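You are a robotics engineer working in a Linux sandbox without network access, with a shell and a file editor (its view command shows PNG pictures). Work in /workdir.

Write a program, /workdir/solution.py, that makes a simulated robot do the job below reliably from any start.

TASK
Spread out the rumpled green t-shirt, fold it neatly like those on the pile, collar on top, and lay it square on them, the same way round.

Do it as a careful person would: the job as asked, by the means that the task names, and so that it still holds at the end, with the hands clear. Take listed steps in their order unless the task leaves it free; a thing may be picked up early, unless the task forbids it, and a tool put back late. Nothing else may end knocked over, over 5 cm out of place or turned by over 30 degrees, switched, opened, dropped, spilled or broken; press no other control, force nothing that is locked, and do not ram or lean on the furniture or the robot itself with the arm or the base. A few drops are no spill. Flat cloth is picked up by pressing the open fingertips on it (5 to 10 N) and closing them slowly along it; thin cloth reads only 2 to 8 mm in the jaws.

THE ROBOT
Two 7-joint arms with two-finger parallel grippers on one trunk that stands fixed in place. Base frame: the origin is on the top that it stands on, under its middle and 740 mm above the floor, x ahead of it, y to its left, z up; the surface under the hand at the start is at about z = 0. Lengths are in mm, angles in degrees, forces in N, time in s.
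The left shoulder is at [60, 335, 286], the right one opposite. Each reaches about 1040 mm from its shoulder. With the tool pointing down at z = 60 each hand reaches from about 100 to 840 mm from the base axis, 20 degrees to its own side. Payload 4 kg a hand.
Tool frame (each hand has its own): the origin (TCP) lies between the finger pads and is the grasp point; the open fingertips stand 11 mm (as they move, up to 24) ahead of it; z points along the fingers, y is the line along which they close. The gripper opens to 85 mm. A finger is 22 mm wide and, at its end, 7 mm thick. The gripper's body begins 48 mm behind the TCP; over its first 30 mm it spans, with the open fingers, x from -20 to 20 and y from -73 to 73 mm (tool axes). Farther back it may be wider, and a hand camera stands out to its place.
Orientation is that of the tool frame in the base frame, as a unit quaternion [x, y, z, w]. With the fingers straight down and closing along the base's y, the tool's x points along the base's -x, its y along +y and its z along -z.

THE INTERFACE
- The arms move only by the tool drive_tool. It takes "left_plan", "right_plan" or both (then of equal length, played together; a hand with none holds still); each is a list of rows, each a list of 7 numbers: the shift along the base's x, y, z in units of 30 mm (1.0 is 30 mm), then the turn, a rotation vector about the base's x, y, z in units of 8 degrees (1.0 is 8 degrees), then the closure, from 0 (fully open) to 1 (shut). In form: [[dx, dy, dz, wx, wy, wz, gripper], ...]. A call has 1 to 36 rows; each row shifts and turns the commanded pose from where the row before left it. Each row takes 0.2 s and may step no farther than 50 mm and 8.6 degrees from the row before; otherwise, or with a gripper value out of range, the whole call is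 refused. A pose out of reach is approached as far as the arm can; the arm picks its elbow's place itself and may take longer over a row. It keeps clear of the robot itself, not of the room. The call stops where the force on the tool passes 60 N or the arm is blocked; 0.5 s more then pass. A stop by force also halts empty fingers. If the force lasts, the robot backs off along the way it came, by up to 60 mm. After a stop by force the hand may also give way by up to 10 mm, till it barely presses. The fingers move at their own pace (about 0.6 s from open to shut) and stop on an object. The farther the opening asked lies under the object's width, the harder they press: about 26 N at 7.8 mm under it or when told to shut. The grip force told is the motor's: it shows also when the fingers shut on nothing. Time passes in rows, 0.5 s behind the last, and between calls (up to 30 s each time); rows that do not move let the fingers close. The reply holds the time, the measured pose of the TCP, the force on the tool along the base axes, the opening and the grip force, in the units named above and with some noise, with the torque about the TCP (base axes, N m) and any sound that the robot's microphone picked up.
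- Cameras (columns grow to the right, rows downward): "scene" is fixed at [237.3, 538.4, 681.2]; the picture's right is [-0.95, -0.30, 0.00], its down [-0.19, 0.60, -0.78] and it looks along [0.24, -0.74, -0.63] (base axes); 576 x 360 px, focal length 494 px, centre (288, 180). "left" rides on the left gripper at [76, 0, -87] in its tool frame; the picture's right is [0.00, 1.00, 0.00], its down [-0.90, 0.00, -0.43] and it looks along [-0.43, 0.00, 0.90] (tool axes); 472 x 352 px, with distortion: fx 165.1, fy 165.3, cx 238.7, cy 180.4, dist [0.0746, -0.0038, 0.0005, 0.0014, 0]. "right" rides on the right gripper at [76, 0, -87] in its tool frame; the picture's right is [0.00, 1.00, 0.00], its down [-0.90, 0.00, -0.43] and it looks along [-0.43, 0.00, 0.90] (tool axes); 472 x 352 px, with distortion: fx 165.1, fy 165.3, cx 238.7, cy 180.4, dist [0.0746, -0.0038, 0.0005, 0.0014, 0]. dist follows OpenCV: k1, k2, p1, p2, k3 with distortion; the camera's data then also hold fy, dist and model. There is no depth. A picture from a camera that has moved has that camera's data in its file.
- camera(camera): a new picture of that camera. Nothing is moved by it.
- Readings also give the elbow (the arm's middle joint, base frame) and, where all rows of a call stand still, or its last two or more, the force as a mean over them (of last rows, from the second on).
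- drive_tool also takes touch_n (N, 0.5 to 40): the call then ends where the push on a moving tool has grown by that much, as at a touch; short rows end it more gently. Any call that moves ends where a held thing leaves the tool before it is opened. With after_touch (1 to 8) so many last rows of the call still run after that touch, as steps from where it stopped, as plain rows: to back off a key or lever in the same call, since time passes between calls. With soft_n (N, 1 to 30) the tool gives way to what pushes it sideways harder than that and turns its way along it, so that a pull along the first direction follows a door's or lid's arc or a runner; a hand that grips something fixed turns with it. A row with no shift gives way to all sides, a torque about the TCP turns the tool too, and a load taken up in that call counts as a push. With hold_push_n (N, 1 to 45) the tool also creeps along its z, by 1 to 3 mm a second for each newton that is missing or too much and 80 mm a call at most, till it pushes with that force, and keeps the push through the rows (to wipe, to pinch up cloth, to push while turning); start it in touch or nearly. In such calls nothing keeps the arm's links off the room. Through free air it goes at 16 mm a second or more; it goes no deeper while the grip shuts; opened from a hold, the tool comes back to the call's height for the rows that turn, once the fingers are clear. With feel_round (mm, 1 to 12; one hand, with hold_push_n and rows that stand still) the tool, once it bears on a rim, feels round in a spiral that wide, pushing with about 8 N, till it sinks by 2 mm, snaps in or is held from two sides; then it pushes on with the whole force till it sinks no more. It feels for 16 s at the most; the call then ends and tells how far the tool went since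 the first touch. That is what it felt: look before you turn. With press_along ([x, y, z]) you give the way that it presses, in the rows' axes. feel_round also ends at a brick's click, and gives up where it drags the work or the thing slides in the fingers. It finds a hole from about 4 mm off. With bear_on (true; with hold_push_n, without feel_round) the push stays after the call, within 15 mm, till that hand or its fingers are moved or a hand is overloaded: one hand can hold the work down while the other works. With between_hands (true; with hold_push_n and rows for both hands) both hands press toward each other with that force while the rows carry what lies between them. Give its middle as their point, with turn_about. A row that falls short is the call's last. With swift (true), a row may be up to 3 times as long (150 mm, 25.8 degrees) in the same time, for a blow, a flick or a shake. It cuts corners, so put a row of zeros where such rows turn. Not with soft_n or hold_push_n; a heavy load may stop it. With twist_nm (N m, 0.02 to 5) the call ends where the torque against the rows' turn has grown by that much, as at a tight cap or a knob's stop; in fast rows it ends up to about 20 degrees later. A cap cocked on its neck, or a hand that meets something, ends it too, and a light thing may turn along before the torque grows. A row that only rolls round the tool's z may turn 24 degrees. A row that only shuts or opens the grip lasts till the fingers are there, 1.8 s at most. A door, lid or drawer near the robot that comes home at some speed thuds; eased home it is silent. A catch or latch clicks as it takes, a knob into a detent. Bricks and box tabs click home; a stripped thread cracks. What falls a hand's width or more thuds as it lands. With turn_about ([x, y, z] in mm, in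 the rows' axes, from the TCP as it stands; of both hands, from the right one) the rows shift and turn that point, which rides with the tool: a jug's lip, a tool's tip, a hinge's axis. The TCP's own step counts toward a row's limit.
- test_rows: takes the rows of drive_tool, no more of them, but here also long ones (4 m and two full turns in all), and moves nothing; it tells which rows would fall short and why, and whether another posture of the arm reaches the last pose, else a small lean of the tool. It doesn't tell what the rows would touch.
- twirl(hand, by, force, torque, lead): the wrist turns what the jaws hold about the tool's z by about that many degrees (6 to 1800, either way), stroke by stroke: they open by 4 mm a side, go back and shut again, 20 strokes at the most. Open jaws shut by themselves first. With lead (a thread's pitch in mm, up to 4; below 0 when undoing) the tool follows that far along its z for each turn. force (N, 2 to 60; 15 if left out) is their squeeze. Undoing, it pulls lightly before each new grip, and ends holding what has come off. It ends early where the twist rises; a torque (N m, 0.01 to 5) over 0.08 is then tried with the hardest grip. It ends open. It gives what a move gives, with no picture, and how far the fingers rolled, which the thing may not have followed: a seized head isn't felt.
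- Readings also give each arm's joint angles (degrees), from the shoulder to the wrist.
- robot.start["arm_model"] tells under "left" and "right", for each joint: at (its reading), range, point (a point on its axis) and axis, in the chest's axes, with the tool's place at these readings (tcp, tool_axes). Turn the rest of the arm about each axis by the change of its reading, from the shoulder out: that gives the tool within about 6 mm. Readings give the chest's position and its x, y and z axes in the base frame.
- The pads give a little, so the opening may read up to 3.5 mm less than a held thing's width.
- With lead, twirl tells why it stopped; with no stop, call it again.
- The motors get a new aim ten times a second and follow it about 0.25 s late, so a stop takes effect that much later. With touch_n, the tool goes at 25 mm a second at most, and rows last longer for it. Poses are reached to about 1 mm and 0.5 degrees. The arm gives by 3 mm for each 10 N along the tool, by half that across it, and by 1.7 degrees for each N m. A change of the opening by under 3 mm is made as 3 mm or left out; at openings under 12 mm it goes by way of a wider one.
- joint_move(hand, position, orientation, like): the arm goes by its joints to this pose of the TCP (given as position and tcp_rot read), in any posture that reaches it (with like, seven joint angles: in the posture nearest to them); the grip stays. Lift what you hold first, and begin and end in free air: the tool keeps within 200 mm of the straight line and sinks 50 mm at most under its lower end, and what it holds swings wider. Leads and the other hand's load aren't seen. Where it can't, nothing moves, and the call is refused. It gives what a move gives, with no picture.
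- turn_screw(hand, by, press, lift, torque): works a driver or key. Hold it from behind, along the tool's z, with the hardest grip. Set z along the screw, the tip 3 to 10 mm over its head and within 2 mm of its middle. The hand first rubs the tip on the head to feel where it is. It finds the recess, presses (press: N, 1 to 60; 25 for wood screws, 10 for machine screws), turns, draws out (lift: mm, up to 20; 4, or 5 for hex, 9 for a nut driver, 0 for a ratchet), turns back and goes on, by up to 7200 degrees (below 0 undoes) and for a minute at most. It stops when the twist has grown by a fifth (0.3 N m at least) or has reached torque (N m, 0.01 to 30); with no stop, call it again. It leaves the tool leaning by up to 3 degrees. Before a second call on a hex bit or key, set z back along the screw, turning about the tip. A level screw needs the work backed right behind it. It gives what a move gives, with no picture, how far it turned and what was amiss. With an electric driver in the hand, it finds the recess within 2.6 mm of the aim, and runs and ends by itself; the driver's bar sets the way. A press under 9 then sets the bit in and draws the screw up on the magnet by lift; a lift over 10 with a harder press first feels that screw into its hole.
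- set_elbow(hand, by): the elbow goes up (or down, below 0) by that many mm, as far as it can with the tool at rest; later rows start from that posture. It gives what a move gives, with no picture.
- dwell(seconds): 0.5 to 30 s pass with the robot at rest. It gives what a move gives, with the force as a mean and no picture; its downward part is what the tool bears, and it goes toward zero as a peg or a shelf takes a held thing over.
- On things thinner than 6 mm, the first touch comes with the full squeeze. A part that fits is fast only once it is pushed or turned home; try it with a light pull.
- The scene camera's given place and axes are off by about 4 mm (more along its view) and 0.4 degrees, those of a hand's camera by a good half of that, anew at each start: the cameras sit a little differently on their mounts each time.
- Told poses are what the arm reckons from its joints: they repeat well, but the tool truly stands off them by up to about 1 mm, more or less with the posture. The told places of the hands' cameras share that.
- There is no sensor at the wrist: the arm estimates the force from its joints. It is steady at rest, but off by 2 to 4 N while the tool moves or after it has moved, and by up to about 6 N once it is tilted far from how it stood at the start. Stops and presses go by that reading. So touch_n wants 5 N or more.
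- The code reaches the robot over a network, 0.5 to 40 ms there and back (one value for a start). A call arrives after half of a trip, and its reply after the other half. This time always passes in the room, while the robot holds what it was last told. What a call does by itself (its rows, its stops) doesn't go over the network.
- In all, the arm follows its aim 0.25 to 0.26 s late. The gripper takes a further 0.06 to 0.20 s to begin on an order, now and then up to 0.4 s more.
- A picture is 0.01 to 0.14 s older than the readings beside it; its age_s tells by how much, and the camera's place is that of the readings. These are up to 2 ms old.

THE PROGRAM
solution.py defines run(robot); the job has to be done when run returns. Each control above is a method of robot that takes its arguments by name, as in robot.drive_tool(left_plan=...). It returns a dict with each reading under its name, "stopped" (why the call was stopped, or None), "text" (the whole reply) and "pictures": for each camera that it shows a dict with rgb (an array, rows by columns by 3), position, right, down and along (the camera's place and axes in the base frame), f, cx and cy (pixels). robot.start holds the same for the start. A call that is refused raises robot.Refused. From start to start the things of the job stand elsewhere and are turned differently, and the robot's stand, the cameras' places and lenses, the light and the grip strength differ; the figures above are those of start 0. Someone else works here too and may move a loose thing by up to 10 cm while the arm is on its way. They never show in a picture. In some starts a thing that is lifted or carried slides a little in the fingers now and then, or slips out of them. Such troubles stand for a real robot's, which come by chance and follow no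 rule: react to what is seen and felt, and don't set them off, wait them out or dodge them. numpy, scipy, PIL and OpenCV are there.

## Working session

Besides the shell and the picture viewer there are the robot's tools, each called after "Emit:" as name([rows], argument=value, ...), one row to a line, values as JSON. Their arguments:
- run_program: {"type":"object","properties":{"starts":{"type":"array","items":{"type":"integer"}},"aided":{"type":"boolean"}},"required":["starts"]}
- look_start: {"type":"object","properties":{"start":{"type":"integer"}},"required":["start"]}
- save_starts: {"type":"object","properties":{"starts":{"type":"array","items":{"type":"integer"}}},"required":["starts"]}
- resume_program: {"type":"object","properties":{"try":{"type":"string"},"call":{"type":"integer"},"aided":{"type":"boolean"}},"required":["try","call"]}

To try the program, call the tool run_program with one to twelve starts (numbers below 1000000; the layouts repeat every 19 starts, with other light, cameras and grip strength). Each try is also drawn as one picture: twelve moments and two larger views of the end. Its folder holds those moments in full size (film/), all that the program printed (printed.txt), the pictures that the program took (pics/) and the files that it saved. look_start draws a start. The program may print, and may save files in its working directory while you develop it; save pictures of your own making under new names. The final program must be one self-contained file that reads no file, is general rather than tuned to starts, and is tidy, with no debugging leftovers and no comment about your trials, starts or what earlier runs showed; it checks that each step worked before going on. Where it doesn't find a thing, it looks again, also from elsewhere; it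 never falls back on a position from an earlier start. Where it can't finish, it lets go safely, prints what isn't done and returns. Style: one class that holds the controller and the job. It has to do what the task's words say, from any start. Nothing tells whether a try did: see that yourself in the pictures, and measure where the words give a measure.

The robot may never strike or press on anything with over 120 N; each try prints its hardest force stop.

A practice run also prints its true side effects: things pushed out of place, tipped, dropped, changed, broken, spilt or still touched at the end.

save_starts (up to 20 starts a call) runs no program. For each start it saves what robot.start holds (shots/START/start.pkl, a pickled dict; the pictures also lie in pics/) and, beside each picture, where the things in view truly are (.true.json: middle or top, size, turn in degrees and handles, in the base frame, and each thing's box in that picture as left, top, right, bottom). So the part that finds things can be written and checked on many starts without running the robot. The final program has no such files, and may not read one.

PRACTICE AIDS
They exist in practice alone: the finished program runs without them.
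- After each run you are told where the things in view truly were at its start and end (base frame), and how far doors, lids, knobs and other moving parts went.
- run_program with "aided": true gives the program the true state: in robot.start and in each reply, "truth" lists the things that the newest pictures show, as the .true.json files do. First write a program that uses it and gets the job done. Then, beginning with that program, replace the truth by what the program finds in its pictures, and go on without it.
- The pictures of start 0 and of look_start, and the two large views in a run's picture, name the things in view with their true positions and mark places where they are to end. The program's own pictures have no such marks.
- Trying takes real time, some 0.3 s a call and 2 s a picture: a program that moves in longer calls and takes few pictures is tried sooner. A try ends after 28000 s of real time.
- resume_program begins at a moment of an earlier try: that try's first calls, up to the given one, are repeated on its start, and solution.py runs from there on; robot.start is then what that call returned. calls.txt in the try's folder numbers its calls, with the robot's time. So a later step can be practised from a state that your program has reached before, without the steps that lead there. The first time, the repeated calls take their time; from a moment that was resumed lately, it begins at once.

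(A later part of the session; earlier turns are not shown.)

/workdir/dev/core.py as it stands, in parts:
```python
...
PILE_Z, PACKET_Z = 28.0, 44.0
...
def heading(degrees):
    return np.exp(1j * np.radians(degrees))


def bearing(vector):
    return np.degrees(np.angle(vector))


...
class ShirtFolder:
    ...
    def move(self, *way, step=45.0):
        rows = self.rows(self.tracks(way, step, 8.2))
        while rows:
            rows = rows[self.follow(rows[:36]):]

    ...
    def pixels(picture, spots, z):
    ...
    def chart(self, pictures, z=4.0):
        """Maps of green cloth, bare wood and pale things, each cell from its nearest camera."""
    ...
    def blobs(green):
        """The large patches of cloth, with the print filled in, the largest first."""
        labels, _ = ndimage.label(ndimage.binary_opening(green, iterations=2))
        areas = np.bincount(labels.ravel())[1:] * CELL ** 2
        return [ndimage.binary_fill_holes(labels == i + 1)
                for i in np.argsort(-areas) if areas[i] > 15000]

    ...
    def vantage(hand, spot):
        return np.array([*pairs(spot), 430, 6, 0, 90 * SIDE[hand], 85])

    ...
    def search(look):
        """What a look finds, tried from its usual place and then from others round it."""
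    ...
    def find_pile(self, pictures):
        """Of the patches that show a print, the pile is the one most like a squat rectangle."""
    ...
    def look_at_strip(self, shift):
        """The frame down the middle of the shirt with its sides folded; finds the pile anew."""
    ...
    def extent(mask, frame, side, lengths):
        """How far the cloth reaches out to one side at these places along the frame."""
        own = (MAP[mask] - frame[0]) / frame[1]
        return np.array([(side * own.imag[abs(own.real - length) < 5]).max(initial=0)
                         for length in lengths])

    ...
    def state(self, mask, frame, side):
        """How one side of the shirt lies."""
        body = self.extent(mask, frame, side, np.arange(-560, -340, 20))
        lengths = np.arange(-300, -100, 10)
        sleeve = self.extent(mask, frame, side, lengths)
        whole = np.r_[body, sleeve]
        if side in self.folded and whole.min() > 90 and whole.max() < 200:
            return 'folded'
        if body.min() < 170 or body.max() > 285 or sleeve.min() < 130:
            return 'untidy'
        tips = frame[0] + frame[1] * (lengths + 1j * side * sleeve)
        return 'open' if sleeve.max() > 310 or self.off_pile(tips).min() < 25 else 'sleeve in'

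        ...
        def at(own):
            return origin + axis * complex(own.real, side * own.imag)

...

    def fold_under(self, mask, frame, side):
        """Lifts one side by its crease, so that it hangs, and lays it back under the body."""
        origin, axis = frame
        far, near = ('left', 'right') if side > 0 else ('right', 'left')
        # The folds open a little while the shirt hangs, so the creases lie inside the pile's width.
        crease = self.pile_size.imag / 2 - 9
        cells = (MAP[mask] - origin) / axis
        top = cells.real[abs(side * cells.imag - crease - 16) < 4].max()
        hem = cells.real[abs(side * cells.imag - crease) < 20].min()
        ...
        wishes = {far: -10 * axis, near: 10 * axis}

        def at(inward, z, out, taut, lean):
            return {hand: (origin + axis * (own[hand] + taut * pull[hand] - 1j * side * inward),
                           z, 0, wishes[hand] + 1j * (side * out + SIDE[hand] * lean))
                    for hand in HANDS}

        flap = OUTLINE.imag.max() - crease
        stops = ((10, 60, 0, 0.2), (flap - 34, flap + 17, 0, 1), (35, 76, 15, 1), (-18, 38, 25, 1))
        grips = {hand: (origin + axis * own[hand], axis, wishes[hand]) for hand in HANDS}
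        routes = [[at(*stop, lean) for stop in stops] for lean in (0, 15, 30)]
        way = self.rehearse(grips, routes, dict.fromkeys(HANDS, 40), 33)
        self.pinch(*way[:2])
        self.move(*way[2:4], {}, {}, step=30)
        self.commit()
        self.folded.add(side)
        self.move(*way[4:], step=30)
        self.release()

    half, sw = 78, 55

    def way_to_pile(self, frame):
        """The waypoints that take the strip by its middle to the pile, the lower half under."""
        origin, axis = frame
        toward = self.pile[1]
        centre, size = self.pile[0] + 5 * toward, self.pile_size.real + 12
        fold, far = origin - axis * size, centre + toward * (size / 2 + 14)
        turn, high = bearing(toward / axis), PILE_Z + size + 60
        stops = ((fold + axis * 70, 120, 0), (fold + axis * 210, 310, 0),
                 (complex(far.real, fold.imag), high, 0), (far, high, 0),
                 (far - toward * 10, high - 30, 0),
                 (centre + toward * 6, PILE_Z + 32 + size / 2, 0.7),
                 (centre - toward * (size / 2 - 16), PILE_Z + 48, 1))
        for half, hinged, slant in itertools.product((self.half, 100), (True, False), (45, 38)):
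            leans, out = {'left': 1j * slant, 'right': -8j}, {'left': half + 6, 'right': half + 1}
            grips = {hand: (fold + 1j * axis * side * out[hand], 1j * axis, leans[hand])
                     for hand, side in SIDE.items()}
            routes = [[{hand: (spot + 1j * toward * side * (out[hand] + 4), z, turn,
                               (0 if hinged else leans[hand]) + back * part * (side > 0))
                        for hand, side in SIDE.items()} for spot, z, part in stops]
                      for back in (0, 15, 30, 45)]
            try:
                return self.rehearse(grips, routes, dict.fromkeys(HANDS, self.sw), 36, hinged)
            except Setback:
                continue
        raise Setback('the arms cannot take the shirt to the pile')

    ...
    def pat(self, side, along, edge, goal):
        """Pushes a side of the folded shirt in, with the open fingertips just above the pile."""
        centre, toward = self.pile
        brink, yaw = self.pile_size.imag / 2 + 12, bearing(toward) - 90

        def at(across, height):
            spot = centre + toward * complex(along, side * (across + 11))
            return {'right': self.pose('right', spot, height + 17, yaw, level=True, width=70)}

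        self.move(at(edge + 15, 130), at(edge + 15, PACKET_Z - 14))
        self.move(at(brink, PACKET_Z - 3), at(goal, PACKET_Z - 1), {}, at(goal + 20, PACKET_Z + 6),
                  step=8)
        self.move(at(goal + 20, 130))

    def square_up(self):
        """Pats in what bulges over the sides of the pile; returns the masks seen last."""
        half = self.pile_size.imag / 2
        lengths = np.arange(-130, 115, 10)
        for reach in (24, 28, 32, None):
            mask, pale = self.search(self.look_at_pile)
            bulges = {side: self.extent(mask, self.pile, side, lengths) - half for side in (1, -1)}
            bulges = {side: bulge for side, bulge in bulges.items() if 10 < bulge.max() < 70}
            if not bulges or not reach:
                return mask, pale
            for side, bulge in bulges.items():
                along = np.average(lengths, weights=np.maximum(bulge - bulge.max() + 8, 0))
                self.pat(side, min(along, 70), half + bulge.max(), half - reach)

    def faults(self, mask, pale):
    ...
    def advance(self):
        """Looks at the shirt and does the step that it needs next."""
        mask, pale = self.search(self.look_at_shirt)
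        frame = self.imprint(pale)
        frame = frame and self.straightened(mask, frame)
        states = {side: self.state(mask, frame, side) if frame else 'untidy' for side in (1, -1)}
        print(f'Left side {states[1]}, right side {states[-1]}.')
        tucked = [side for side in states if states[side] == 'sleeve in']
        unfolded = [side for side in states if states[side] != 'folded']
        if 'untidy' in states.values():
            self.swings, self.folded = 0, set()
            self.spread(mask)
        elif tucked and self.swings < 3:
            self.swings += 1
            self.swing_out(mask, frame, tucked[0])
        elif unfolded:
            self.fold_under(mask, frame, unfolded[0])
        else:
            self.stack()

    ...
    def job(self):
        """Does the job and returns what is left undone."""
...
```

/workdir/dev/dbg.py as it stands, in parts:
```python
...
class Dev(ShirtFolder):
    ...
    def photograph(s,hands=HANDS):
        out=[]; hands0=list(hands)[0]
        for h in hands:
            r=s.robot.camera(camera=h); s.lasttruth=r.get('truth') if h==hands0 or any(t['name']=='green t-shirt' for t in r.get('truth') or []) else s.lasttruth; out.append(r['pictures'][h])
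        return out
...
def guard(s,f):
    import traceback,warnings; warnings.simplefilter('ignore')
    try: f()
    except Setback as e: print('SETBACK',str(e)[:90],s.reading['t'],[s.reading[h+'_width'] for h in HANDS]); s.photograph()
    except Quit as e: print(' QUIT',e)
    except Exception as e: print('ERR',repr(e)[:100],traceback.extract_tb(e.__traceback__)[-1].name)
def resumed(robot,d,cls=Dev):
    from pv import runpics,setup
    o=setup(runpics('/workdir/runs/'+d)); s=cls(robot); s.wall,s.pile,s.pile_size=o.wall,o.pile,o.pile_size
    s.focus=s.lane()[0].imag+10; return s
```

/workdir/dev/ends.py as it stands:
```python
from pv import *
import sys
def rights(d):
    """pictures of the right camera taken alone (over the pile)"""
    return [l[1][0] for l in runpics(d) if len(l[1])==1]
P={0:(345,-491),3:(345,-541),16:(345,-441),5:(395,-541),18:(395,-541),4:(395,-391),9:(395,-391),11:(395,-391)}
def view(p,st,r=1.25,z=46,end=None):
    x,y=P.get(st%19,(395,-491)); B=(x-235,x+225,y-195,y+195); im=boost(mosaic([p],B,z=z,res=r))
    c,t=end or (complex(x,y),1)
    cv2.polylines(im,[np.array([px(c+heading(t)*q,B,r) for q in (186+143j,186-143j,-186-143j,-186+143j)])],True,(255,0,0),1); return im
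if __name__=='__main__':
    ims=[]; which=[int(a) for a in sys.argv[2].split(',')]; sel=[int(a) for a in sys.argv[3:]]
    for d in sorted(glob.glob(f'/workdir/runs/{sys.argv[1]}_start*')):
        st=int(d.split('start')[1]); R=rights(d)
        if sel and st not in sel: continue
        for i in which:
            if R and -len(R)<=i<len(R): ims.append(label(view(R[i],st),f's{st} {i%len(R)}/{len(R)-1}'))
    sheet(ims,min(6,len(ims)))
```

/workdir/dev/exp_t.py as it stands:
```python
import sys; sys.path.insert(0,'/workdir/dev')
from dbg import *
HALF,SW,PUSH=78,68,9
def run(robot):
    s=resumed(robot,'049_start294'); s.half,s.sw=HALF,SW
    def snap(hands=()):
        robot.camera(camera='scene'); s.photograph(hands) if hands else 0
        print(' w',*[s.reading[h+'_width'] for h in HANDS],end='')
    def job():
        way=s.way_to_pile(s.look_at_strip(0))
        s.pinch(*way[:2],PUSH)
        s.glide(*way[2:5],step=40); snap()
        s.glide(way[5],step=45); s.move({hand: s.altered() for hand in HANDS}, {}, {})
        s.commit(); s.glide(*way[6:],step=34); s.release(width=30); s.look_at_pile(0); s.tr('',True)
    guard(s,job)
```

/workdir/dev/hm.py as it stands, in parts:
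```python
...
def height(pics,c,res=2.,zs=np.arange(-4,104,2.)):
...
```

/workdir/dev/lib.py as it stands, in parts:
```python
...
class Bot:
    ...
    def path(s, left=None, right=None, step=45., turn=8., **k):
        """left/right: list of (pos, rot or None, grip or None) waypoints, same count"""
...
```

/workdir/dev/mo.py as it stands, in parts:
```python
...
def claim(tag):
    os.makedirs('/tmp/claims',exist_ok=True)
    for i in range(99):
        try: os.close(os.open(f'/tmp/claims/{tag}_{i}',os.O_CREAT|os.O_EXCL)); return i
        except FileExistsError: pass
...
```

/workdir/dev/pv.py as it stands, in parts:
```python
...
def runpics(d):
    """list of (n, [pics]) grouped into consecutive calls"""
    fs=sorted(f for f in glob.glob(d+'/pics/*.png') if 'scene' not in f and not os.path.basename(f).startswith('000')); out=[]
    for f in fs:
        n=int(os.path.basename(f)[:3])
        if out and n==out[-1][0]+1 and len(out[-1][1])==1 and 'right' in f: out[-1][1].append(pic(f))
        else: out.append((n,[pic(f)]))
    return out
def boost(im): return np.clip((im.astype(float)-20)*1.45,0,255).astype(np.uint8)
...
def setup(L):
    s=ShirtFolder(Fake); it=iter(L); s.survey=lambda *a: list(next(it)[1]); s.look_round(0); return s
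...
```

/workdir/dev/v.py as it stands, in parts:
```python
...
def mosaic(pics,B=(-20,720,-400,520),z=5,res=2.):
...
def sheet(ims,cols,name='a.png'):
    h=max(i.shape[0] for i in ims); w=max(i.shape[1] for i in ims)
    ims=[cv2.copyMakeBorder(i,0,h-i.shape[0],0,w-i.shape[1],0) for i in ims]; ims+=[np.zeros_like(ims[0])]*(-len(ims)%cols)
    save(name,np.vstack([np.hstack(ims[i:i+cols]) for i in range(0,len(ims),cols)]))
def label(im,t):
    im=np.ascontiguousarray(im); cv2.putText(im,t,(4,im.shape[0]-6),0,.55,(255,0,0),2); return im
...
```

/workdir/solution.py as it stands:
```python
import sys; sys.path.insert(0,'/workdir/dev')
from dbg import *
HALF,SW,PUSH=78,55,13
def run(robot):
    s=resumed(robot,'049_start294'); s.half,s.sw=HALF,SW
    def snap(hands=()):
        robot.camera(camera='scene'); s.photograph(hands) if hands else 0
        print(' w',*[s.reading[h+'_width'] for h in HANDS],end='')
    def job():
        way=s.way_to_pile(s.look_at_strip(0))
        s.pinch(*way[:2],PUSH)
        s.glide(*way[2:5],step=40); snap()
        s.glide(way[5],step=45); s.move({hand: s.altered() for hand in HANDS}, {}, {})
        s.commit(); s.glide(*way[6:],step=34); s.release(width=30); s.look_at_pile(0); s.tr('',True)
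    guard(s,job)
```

Emit:
resume_program(try="049_start294", call=60, aided=true)

```text
start 294: the program ran to its end; ended at 163 s after 16 calls; force stops 0; side effects: none; picture: runs/051_start294/film.png
truly, at the start (base frame, mm): green t-shirt middle [406.0, 117.0, 9.0], its own corners (two of the hem, then the upper outer ends) [[323.0, -4.0, 10.0], [484.0, 23.0, 38.0], [450.0, -163.0, 1.0], [307.0, 101.0, 7.0]], the middle of its top edge [628.0, 178.0, 2.0], 39% lying open
truly, at the end (base frame, mm): green t-shirt middle [377.0, -360.0, 56.0], its own corners (two of the hem, then the upper outer ends) [[500.0, -236.0, 13.0], [464.0, -392.0, 48.0], [469.0, -392.0, 62.0], [481.0, -363.0, 51.0]], the middle of its top edge [570.0, -339.0, 41.0], 29% lying open; folded green t-shirt middle [395.0, -391.0, 29.0], turned -89.0 degrees; folded green t-shirt middle [413.0, -398.0, 9.0], turned -91.0 degrees
 p 7.6 4.0 z 29.3 27.3 w 4.8 4.0 t163 o0.29 z91| [[108, 158], [72, 2], [77, 2], [89, 31]]
```

```bash
cd /workdir/dev; sed 's/^HALF,SW,PUSH=.*/HALF,SW,PUSH=88,55,9/' exp_t.py > ../solution.py
```

```text
(no output)
```

Emit:
resume_program(try="049_start294", call=60, aided=true)

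```text
start 294: the program ran to its end; ended at 161 s after 16 calls; force stops 0; side effects: none; picture: runs/052_start294/film.png
truly, at the start (base frame, mm): green t-shirt middle [406.0, 117.0, 9.0], its own corners (two of the hem, then the upper outer ends) [[323.0, -4.0, 10.0], [484.0, 23.0, 38.0], [450.0, -163.0, 1.0], [307.0, 101.0, 7.0]], the middle of its top edge [628.0, 178.0, 2.0], 39% lying open
truly, at the end (base frame, mm): green t-shirt middle [374.0, -361.0, 56.0], its own corners (two of the hem, then the upper outer ends) [[493.0, -277.0, 41.0], [443.0, -389.0, 44.0], [486.0, -410.0, 40.0], [471.0, -383.0, 41.0]], the middle of its top edge [573.0, -333.0, 41.0], 30% lying open; folded green t-shirt middle [395.0, -391.0, 29.0], turned -89.0 degrees; folded green t-shirt middle [413.0, -398.0, 9.0], turned -91.0 degrees
 p 7.6 8.4 z 28.0 27.3 w 6.8 3.6 t161 o0.3 z89| [[101, 117], [51, 5], [94, -15], [79, 11]]
```

```bash
cd /workdir/dev; sed 's/^HALF,SW,PUSH=.*/HALF,SW,PUSH=78,55,13/' exp_t.py > ../solution.py
```

```text
(no output)
```

Emit:
resume_program(try="049_start294", call=60, aided=true)

```text
start 294: the program ran to its end; ended at 157 s after 16 calls; force stops 0; side effects: none; picture: runs/053_start294/film.png
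truly, at the start (base frame, mm): green t-shirt middle [406.0, 117.0, 9.0], its own corners (two of the hem, then the upper outer ends) [[323.0, -4.0, 10.0], [484.0, 23.0, 38.0], [450.0, -163.0, 1.0], [307.0, 101.0, 7.0]], the middle of its top edge [628.0, 178.0, 2.0], 39% lying open
truly, at the end (base frame, mm): green t-shirt middle [384.0, -357.0, 56.0], its own corners (two of the hem, then the upper outer ends) [[486.0, -243.0, 5.0], [451.0, -397.0, 44.0], [478.0, -404.0, 58.0], [498.0, -351.0, 40.0]], the middle of its top edge [584.0, -335.0, 37.0], 30% lying open; folded green t-shirt middle [395.0, -391.0, 29.0], turned -89.0 degrees; folded green t-shirt middle [413.0, -398.0, 9.0], turned -91.0 degrees
 p 4.4 3.6 z 29.7 27.2 w 4.4 3.6 t157 o0.3 z90| [[93, 151], [58, -2], [85, -9], [105, 43]]
```

```bash
cd /workdir/dev; cat > hang.py <<'EOF'
from ends import *
ims=[]
for r in sys.argv[1:]:
    d=glob.glob(f'/workdir/runs/{r}_*')[0]; st=int(d.split('start')[1])
    sc=cv2.imread(sorted(glob.glob(d+'/pics/*scene.png'))[-1])[...,::-1][0:250,140:400]
    v=view(rights(d)[-1],st,r=1.5); sc=cv2.resize(sc,(v.shape[1],int(250*v.shape[1]/260)))
    ims.append(label(np.vstack([sc,v]),r))
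sheet(ims,len(ims))
EOF
python hang.py 051 052 053
```

```text
(no output)
```

View /workdir/dev/a.png

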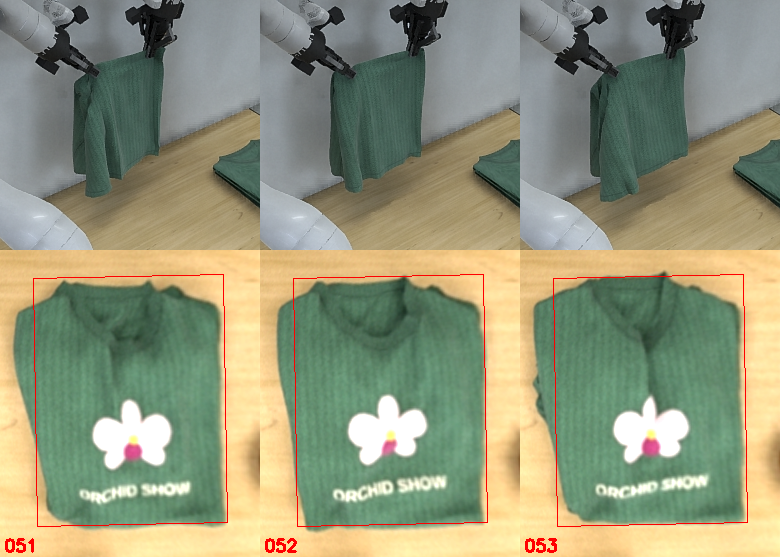

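```bash
cd /workdir/dev; cat > exp_u.py <<'EOF'
import sys; sys.path.insert(0,'/workdir/dev')
from dbg import *
def run(robot):
    s=resumed(robot,'049_start294')
    f=s.look_at_strip(0); print(f[0].round(),bearing(f[1]).round(1))
    t=[t for t in s.lasttruth if t['name']=='green t-shirt'][0]
    for k,v in t.items():
        a=np.array(v) if isinstance(v,list) else None
        if a is not None and a.dtype!=object and a.shape[-1]==3 and a.dtype.kind in 'fi':
            print(k,((a[...,0]+1j*a[...,1]-f[0])/f[1]).round(),a[...,2])
        else: print(k,v)
    for d in (-60+110j,-60-110j,90+0j,-200+0j):
        p=s.vantage('right',f[0]-400+d-70j); p[2]=270; s.move({'left':s.vantage('left',400+480j),'right':p}); s.photograph(['right'])
EOF
cp exp_u.py ../solution.py; cat hm.py
```

```text
from me import *
def height(pics,c,res=2.,zs=np.arange(-4,104,2.)):
    X=np.arange(215,-215,-res)[:,None]+1j*np.arange(185,-185,-res); G=c+X; cost=[]
    gray=[]
    for p in pics:
        g=np.log(p['rgb'].astype(np.float32).mean(2)+5); g=cv2.GaussianBlur(g,(0,0),.7)-cv2.GaussianBlur(g,(0,0),5)
        free=np.ones(g.shape,np.uint8); cv2.fillPoly(free,[FINGERS],0); gray.append((g,free))
    B=lambda a: cv2.GaussianBlur(a,(0,0),3.2)
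    for z in zs:
        W=[]
        for p,(g,free) in zip(pics,gray):
            u,v=ShirtFolder.pixels(p,G,z); W.append((cv2.remap(g,u,v,cv2.INTER_LINEAR),cv2.remap(free,u,v,cv2.INTER_NEAREST).astype(np.float32)))
        num=0; den=1e-3
        for (a,ma),(b,mb) in itertools.combinations(W,2):
            m=ma*mb; num=num+m*B(a*b*m)/np.sqrt(B(a*a*m)*B(b*b*m)+1e-9); den=den+m
        cost.append(1-num/den)
    C=np.array(cost); S=0
    for ax,fl in ((1,0),(1,1),(2,0),(2,1)):
        A=np.moveaxis(C,ax,0)[::-1 if fl else 1].copy()
        for i in range(1,len(A)):
            q=A[i-1]; m=q.min(0); n=np.minimum(np.r_[q[1:],q[-1:]],np.r_[q[:1],q[:-1]])
            A[i]+=np.minimum(np.minimum(q,n+.12),m+2.5)-m
        S=S+np.moveaxis(A[::-1 if fl else 1],0,ax)
    return cv2.GaussianBlur(ndimage.median_filter(zs[S.argmin(0)],5),(0,0),1.2)
def paint(h,name):
    im=cv2.applyColorMap(np.clip((h-30)/60*255,0,255).astype(np.uint8),cv2.COLORMAP_TURBO)[...,::-1]
    im=cv2.resize(im,None,fx=1.7,fy=1.7); return label(im.copy(),name)
if __name__=='__main__':
    d=glob.glob(f'/workdir/runs/{sys.argv[1]}_start*')[0]; st=int(d.split('start')[1]); c=complex(*P.get(st%19,(395,-491))); L=[l[-1] for n,l in runpics(d)]; ims=[]
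    from two import view
    for i in range(0,len(L),4):
        h=height(L[i:i+4],c); ims+=[label(view(d,L[i],z=44),str(i)),paint(h,'30..90')]
        print(h[70,15:-15:8].astype(int)); print(h[10:-10:10,92].astype(int))
    sheet(ims,min(len(ims),6))
```

Emit:
resume_program(try="049_start294", call=60, aided=true)

```text
start 294: the program ran to its end; ended at 136 s after 11 calls; force stops 0; side effects: none; picture: runs/054_start294/film.png
truly, at the start (base frame, mm): green t-shirt middle [406.0, 117.0, 9.0], its own corners (two of the hem, then the upper outer ends) [[323.0, -4.0, 10.0], [484.0, 23.0, 38.0], [450.0, -163.0, 1.0], [307.0, 101.0, 7.0]], the middle of its top edge [628.0, 178.0, 2.0], 39% lying open
truly, at the end (base frame, mm): green t-shirt middle [422.0, 50.0, 10.0], its own corners (two of the hem, then the upper outer ends) [[64.0, 50.0, 5.0], [111.0, 6.0, 6.0], [610.0, 85.0, 7.0], [582.0, 40.0, 8.0]], the middle of its top edge [721.0, 76.0, 2.0], 50% lying open
(730+40j) 2.3
name green t-shirt
centre (-308+22j) 10.0
corners [   9. +98.j -680.+129.j -663.-113.j  -30.-115.j] [ 9. 15.  3. 19.]
top_z 39.0
own_corners [-665.+36.j -620. -9.j -118.+50.j -148. +6.j] [5. 6. 7. 8.]
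lies_open 0.5
neck (-8+37j) 2.0
```

```bash
cd /workdir/dev; python - <<'EOF'
from hm import *
L=[p for n,l in runpics('/workdir/runs/054_start294') for p in l]; print(len(L))
ims=[]
for c in (510+30j,240+20j):
    h=height(L,c,zs=np.arange(-4,50,1.5))
    im=cv2.applyColorMap(np.clip(h/40*255,0,255).astype(np.uint8),cv2.COLORMAP_TURBO)[...,::-1]
    ims.append(label(cv2.resize(im,None,fx=2,fy=2).copy(),f'{c} 0..40'))
    ims.append(boost(mosaic(L[2:],(c.real-215,c.real+215,c.imag-185,c.imag+185),z=14,res=1))[:430,:370])
sheet(ims,4)
EOF
```

```text
6
```

View /workdir/dev/a.png

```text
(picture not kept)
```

```bash
cd /workdir/dev; cp core.py ../solution.py
grep -ho "ff t[0-9]* o[0-9.]* z[0-9]*" ../runs/044_*/printed.txt | tr '\n' ' '
cat > sh.py <<'EOF'
from hm import *
def strip_height(pics,c,zs=np.arange(-2,52,2.)):
    res=2.5; G=c+np.arange(370,-370,-res)[:,None]+1j*np.arange(170,-170,-res); cost=[]; gray=[]
    for p in pics:
        g=np.log(p['rgb'].astype(np.float32).mean(2)+5); g=cv2.GaussianBlur(g,(0,0),.6)-cv2.GaussianBlur(g,(0,0),4); gray.append(g)
    B=lambda a: cv2.GaussianBlur(a,(0,0),(4))
    for z in zs:
        a,b=[cv2.remap(g,*ShirtFolder.pixels(p,G,z),cv2.INTER_LINEAR) for p,g in zip(pics,gray)]
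        cost.append(1-B(a*b)/np.sqrt(B(a*a)*B(b*b)+1e-10))
    C=np.array(cost); S=0
    for ax,fl in ((1,0),(1,1),(2,0),(2,1)):
        A=np.moveaxis(C,ax,0)[::-1 if fl else 1].copy()
        for i in range(1,len(A)):
            q=A[i-1]; m=q.min(0); n=np.minimum(np.r_[q[1:],q[-1:]],np.r_[q[:1],q[:-1]])
            A[i]+=np.minimum(np.minimum(q,n+.2),m+3)-m
        S=S+np.moveaxis(A[::-1 if fl else 1],0,ax)
    return ndimage.median_filter(zs[S.argmin(0)],5)
if __name__=='__main__':
    ims=[];top=[]
    for d in sorted(glob.glob(f'/workdir/runs/{sys.argv[1]}_start*')):
        L=[l[1] for l in runpics(d) if len(l[1])==2]; pics=L[int(sys.argv[2])]
        c=complex(400,np.mean([p['position'][1] for p in pics]))
        h=strip_height(pics,c)
        ims.append(label(cv2.applyColorMap(np.clip(h/40*255,0,255).astype(np.uint8),cv2.COLORMAP_TURBO)[...,::-1].copy(),d[-3:]))
        top.append(boost(mosaic(pics[:1],(c.real-370,c.real+370,c.imag-170,c.imag+170),z=10,res=2.5))[:296,:136])
    sheet(top+ims,12)
EOF
python sh.py 049 -2
```

```text
ff t120 o0.55 z40 ff t126 o0.58 z29 ff t112 o0.56 z26 ff t120 o0.54 z37 ff t120 o0.58 z28 ff t119 o0.56 z32 ff t129 o0.51 z39 ff t124 o0.58 z30 ff t129 o0.57 z35 ff t106 o0.52 z40 ff t91 o0.52 z30 
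```

View /workdir/dev/a.png

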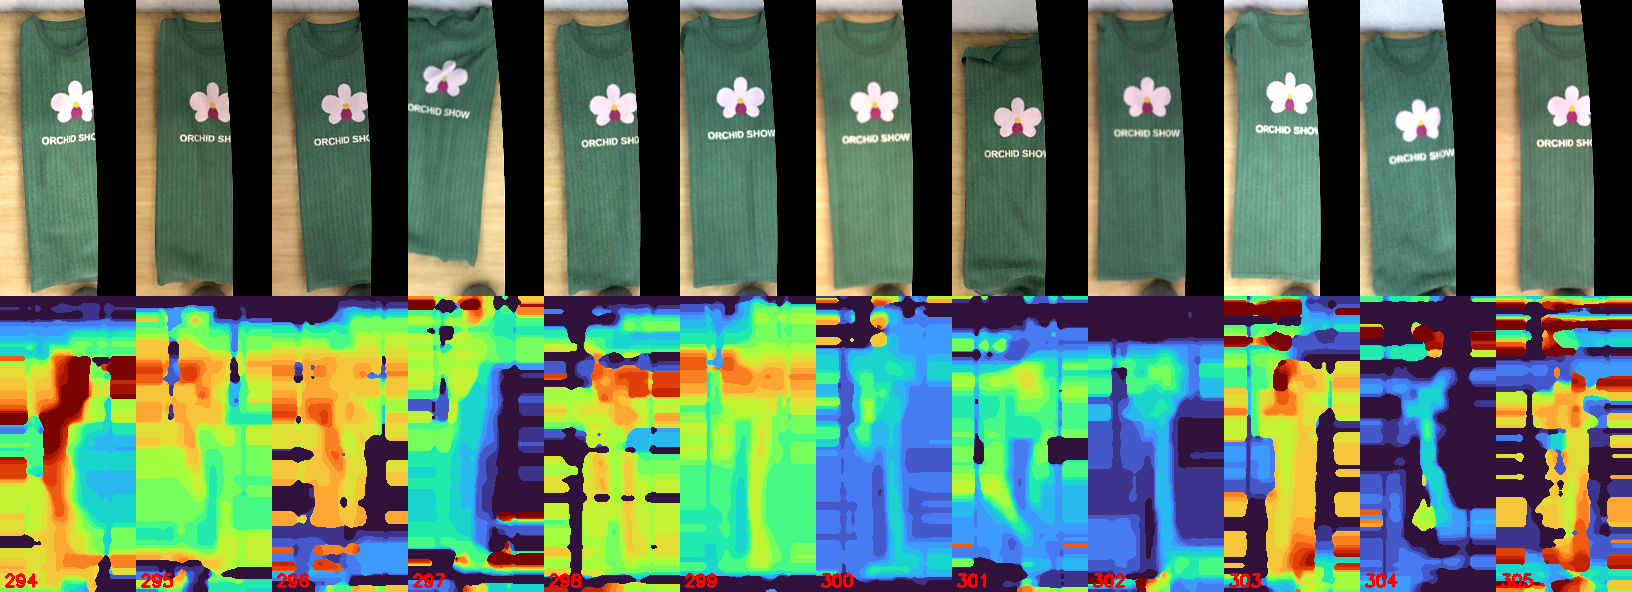

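```bash
cd /workdir/dev; python - <<'EOF'
from sh import *
rows=[[],[]]
for d in sorted(glob.glob('/workdir/runs/049_start*')):
    L=[l[1] for l in runpics(d) if len(l[1])==2]
    hs=[]
    for i in (-4,-3,-2):
        pics=L[i]; c=complex(400,np.mean([p['position'][1] for p in pics]))
        hs.append(strip_height(pics,c,np.arange(-20,70,2.)))
    base=np.median(hs[0][150:260,50:90])-3
    for k in (0,1):
        h=(hs[k+1]-base)[:,25:115]
        rows[k].append(label(cv2.resize(cv2.applyColorMap(np.clip(h/35*255,0,255).astype(np.uint8),cv2.COLORMAP_TURBO)[...,::-1].copy(),(130,296)),d[-3:]))
sheet(rows[0]+rows[1],12)
EOF
```

```text
(no output)
```

View /workdir/dev/a.png

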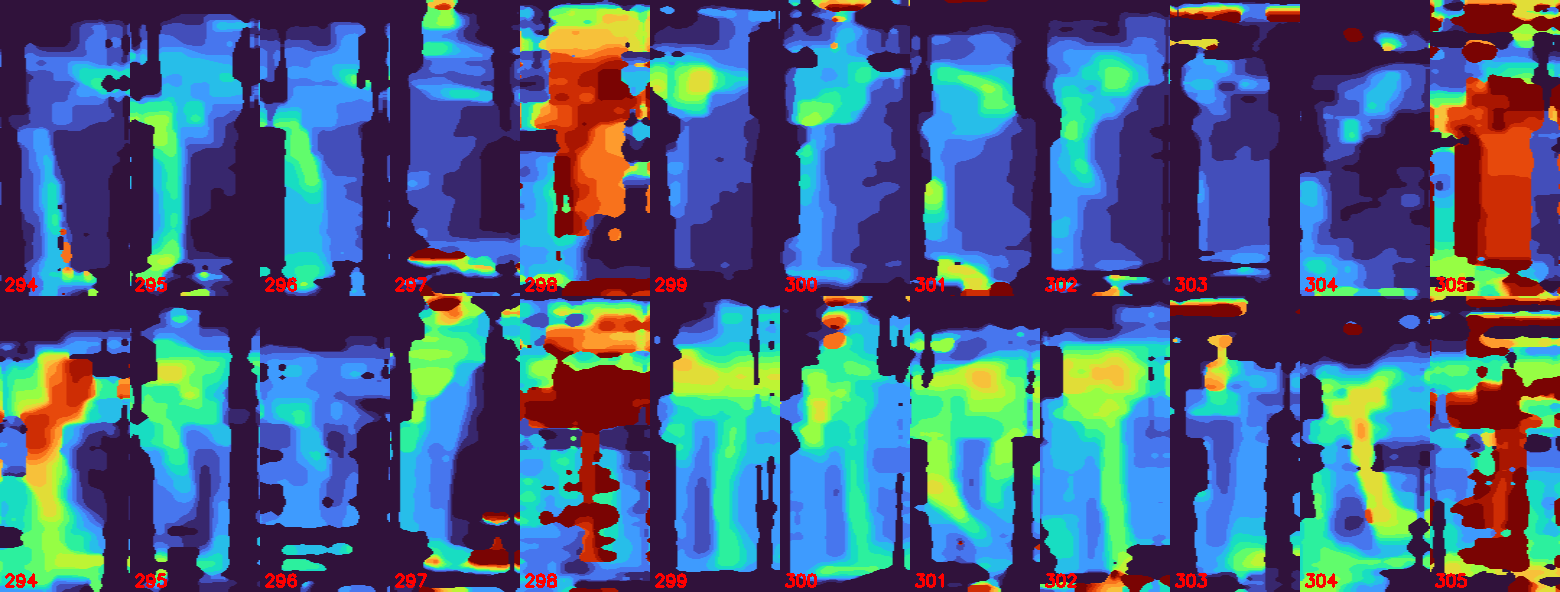

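```bash
cd /workdir/dev; python ends.py 049 0,1,2,3 305 299 296; python - <<'EOF'
from ends import *
for d in sorted(glob.glob('/workdir/runs/049_start*')):
    st=int(d[-3:]); L=runpics(d); s=setup(L); s.find_pile([l for l in L if len(l[1])==2][-1][1])
    c=complex(*P.get(st%19,(395,-491)))
    print(st,'pile err',(s.pile[0]-c).round(),round(bearing(s.pile[1]),1),s.pile_size.round(),end=' ')
    for p in rights(d):
        g,_,pale=s.chart([p],44.); m=s.blobs(g)[0]; le=np.arange(-130,115,10)
        o=(MAP[m]-c)/heading(1)
        print('|',*[f'{(s.extent(m,s.pile,sd,le)).max():.0f}@{le[s.extent(m,s.pile,sd,le).argmax()]}' for sd in (1,-1)],end=' ')
        if p is rights(d)[0] or True: last=(o.real.max()-186,-186-np.percentile(o.real,1))
    print('far/near %.0f %.0f'%last)
EOF
```

```text
Traceback (most recent call last):
  File "<stdin>", line 5, in <module>
AttributeError: 'complex' object has no attribute 'round'
```

View /workdir/dev/a.png

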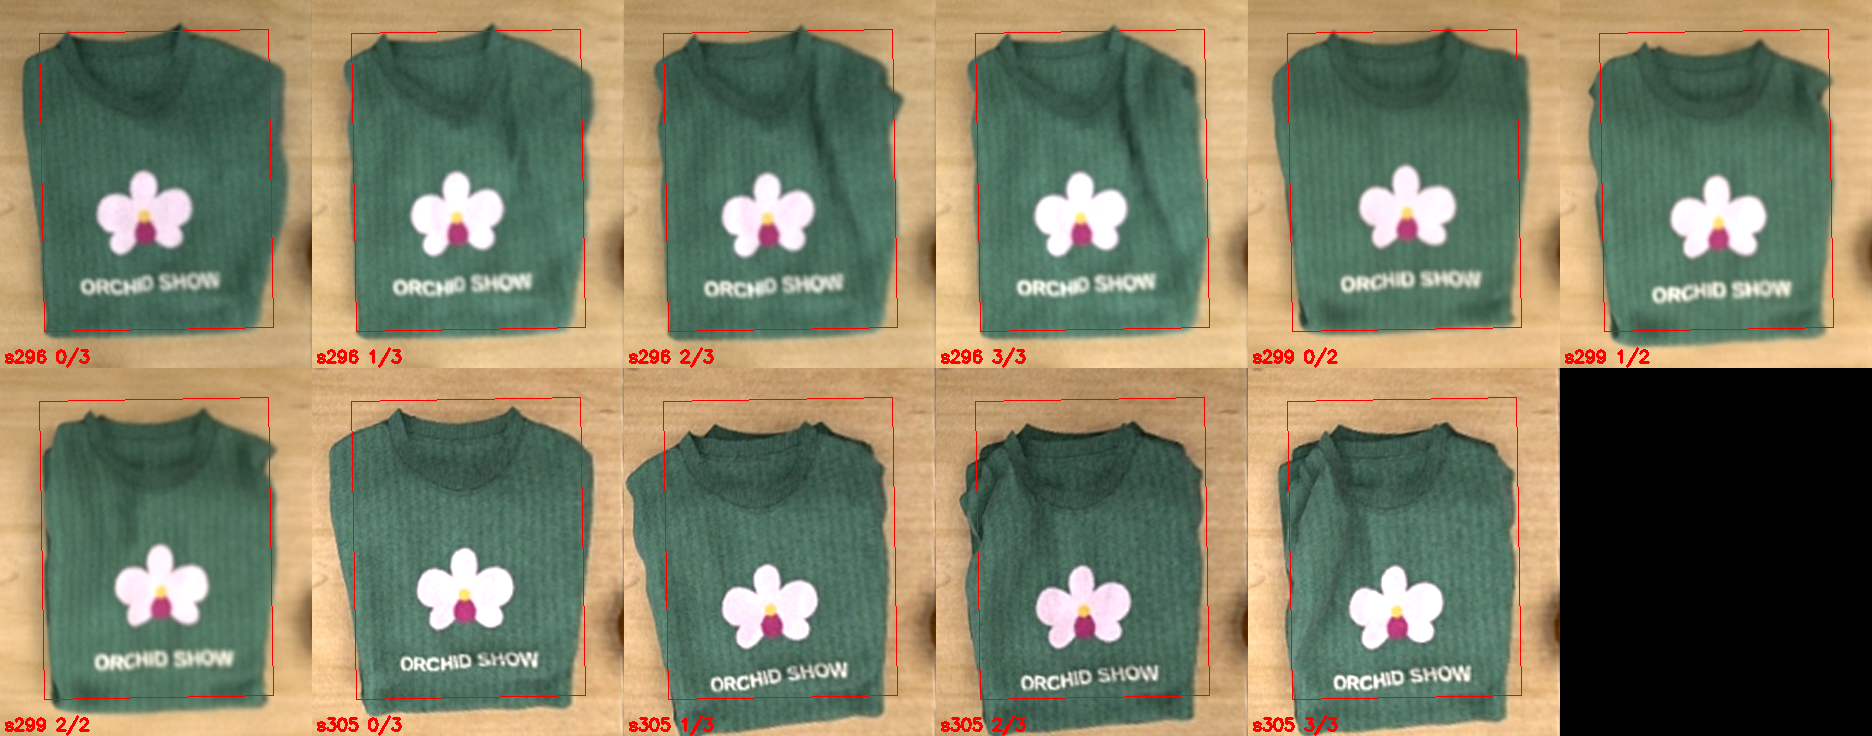

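```bash
cd /workdir/dev; cat > num.py <<'EOF'
from ends import *
for d in sorted(glob.glob(f'/workdir/runs/{sys.argv[1]}_start*')):
    st=int(d.split('start')[1]); L=runpics(d); s=setup(L)
    if not rights(d): continue
    s.find_pile([l for l in L if len(l[1])==2][-1][1])
    c=complex(*P.get(st%19,(395,-491)))
    print(st,f'err{s.pile[0]-c:.0f} {bearing(s.pile[1]):.1f} {s.pile_size:.0f}',end=' ')
    for k,p in enumerate(rights(d)):
        g,_,pale=s.chart([p],44.); m=s.blobs(g)[0]; le=np.arange(-160,165,10)
        o=(MAP[m]-c)/heading(1)
        if k==0: print('far/near %.0f %.0f'%(o.real.max()-186,-186-np.percentile(o.real,.7)),end=' ')
        print('|',*[f'{(s.extent(m,(c,heading(1)),sd,le)).max():.0f}@{le[s.extent(m,(c,heading(1)),sd,le).argmax()]}' for sd in (1,-1)],end=' ')
    print()
EOF
python num.py 049
```

```text
294 err-3-3j 1.4 353+278j far/near 9 -3 | 166@30 136@-70 | 153@90 138@-70 | 151@90 138@-70 | 139@100 145@120 
295 err-5-0j 1.5 357+280j far/near -4 6 | 145@90 168@40 | 151@100 152@50 | 145@110 152@60 | 144@80 150@40 
296 err-5+2j 1.2 357+280j far/near 4 4 | 164@70 163@0 | 151@130 155@120 | 153@130 151@100 | 153@140 142@-50 
297 err-4-0j 1.3 355+280j far/near -4 1 | 163@90 155@130 | 152@70 136@-60 | 148@80 136@-60 
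298 err-6+2j 1.4 358+282j far/near -9 10 | 153@100 157@110 | 155@110 147@120 
299 err-3-0j 1.3 356+280j far/near -2 -1 | 161@100 155@110 | 156@40 145@0 | 140@-50 148@60 
300 err-0-3j 1.6 355+279j far/near 2 -7 | 147@90 161@10 | 153@100 145@20 | 144@80 147@20 
301 err-5-2j 1.3 359+280j far/near 2 15 | 153@90 157@110 | 136@-60 148@50 
302 err-3-3j 1.5 356+279j far/near -6 0 | 155@120 148@60 | 136@-40 148@60 
303 err-5+1j 1.4 357+280j far/near -8 9 | 174@80 143@90 | 148@70 153@140 | 150@70 142@80 
304 err-5-2j 1.5 354+277j far/near -14 10 | 148@60 156@40 | 135@100 149@-30 
305 err-10+2j 1.4 355+278j far/near -13 13 | 171@120 156@80 | 190@80 133@-20 | 162@60 137@90 | 155@90 137@-20 
```

```bash
cd /workdir/dev; python - <<'EOF'
s=open('core.py').read()
def sub(a,b):
    global s
    assert s.count(a)==1,(s.count(a),a)
    s=s.replace(a,b)
sub("self.pile[0] + 5 * toward","self.pile[0] + 9 * toward")
sub("    half, sw = 78, 55\n","    half, sw = 84, 55\n")
sub('''        stops = ((10, 60, 0, 0.2), (flap - 34, flap + 17, 0, 1), (35, 76, 15, 1), (-18, 38, 25, 1))
''','''        flap = self.flaps[len(self.folded)] or flap
        stops = ((10, 60, 0, 0.2), (flap - 34, flap + 17, 0, 1), (35, 76, 15, 1),
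                 (-self.extras[len(self.folded)], 38, 25, 1))
''')
sub("    def fold_under(self","    flaps, extras, order = (None, None), (18, 18), (1, -1)\n\n    def fold_under(self")
sub("unfolded = [side for side in states if","unfolded = [side for side in self.order if")
sub('''        self.move(at(edge + 15, 130), at(edge + 15, PACKET_Z - 14))
        self.move(at(brink, PACKET_Z - 3), at(goal, PACKET_Z - 1), {}, at(goal + 20, PACKET_Z + 6),
                  step=8)
''','''        self.move(at(edge + 15, 130), at(edge + 15, PACKET_Z - 12))
        self.move(at(brink, PACKET_Z), at(goal, PACKET_Z + 2), {}, at(goal + 20, PACKET_Z + 8),
                  step=8)
''')
sub("self.pile_size.imag / 2 + 12, bearing","self.pile_size.imag / 2 + 14, bearing")
sub('''        lengths = np.arange(-130, 115, 10)
        for reach in (24, 28, 32, None):
            mask, pale = self.search(self.look_at_pile)
            bulges = {side: self.extent(mask, self.pile, side, lengths) - half for side in (1, -1)}
            bulges = {side: bulge for side, bulge in bulges.items() if 10 < bulge.max() < 70}
            if not bulges or not reach:
                return mask, pale
            for side, bulge in bulges.items():
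                along = np.average(lengths, weights=np.maximum(bulge - bulge.max() + 8, 0))
                self.pat(side, min(along, 70), half + bulge.max(), half - reach)
''','''        lengths = np.arange(-130, 145, 10)
        for allowed in (11, 16, 20, np.inf):
            mask, pale = self.search(self.look_at_pile)
            bulges = {side: self.extent(mask, self.pile, side, lengths) - half for side in (1, -1)}
            bulges = {side: bulge for side, bulge in bulges.items() if allowed < bulge.max() < 70}
            if not bulges:
                return mask, pale
            for side, bulge in bulges.items():
                along = np.average(lengths, weights=np.maximum(bulge - bulge.max() + 8, 0))
                self.pat(side, min(along, 85), half + bulge.max(), half - 22)
''')
open('core.py','w').write(s)
EOF
cat > exp_v.py <<'EOF'
import sys; sys.path.insert(0,'/workdir/dev')
from dbg import *
import core
core.print=lambda *a,**k: print(' '+''.join(w[0] for w in ' '.join(map(str,a)).replace('Left side ','').replace('right side ','').replace('sleeve in','s').split()) if str(a[0]).startswith('Left') else ' '.join(map(str,a)),end='')
class X(Dev):
    def squeeze(s,grips,push):
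        ShirtFolder.squeeze(s,grips,push); print(' p',*[s.reading[h+'_width'] for h in grips],end='')
    def own(s,f):
        T=[t for t in (s.lasttruth or []) if t['name']=='green t-shirt']
        if T:
            t=T[0]; a=np.array(t['own_corners']); o=(a[:,0]+1j*a[:,1]-f[0])/f[1]
            print(f" z{t['top_z']:.0f} h{o[0].imag:.0f},{o[1].imag:.0f} s{o[3].imag:.0f},{o[2].imag:.0f}",end='')
    def fold_under(s,mask,frame,side):
        if s.folded: s.own(frame)
        super().fold_under(mask,frame,side)
    def way_to_pile(s,frame):
        s.own(frame); return super().way_to_pile(frame)
    def look_at_pile(s,shift):
        r=super().look_at_pile(shift); print(' |',end=''); s.own(s.pile); return r
def run(robot):
    v=claim('v'); s=X(robot); print('v',v,end=' ')
    k=v%4
    if k==1: s.order=(-1,1)
    if k==2: s.flaps=(160,160)
    if k==3: s.flaps=(None,160); s.extras=(25,8)
    guard(s,lambda: print(' end',s.job()))
EOF
cp exp_v.py ../solution.py
```

```text
(no output)
```

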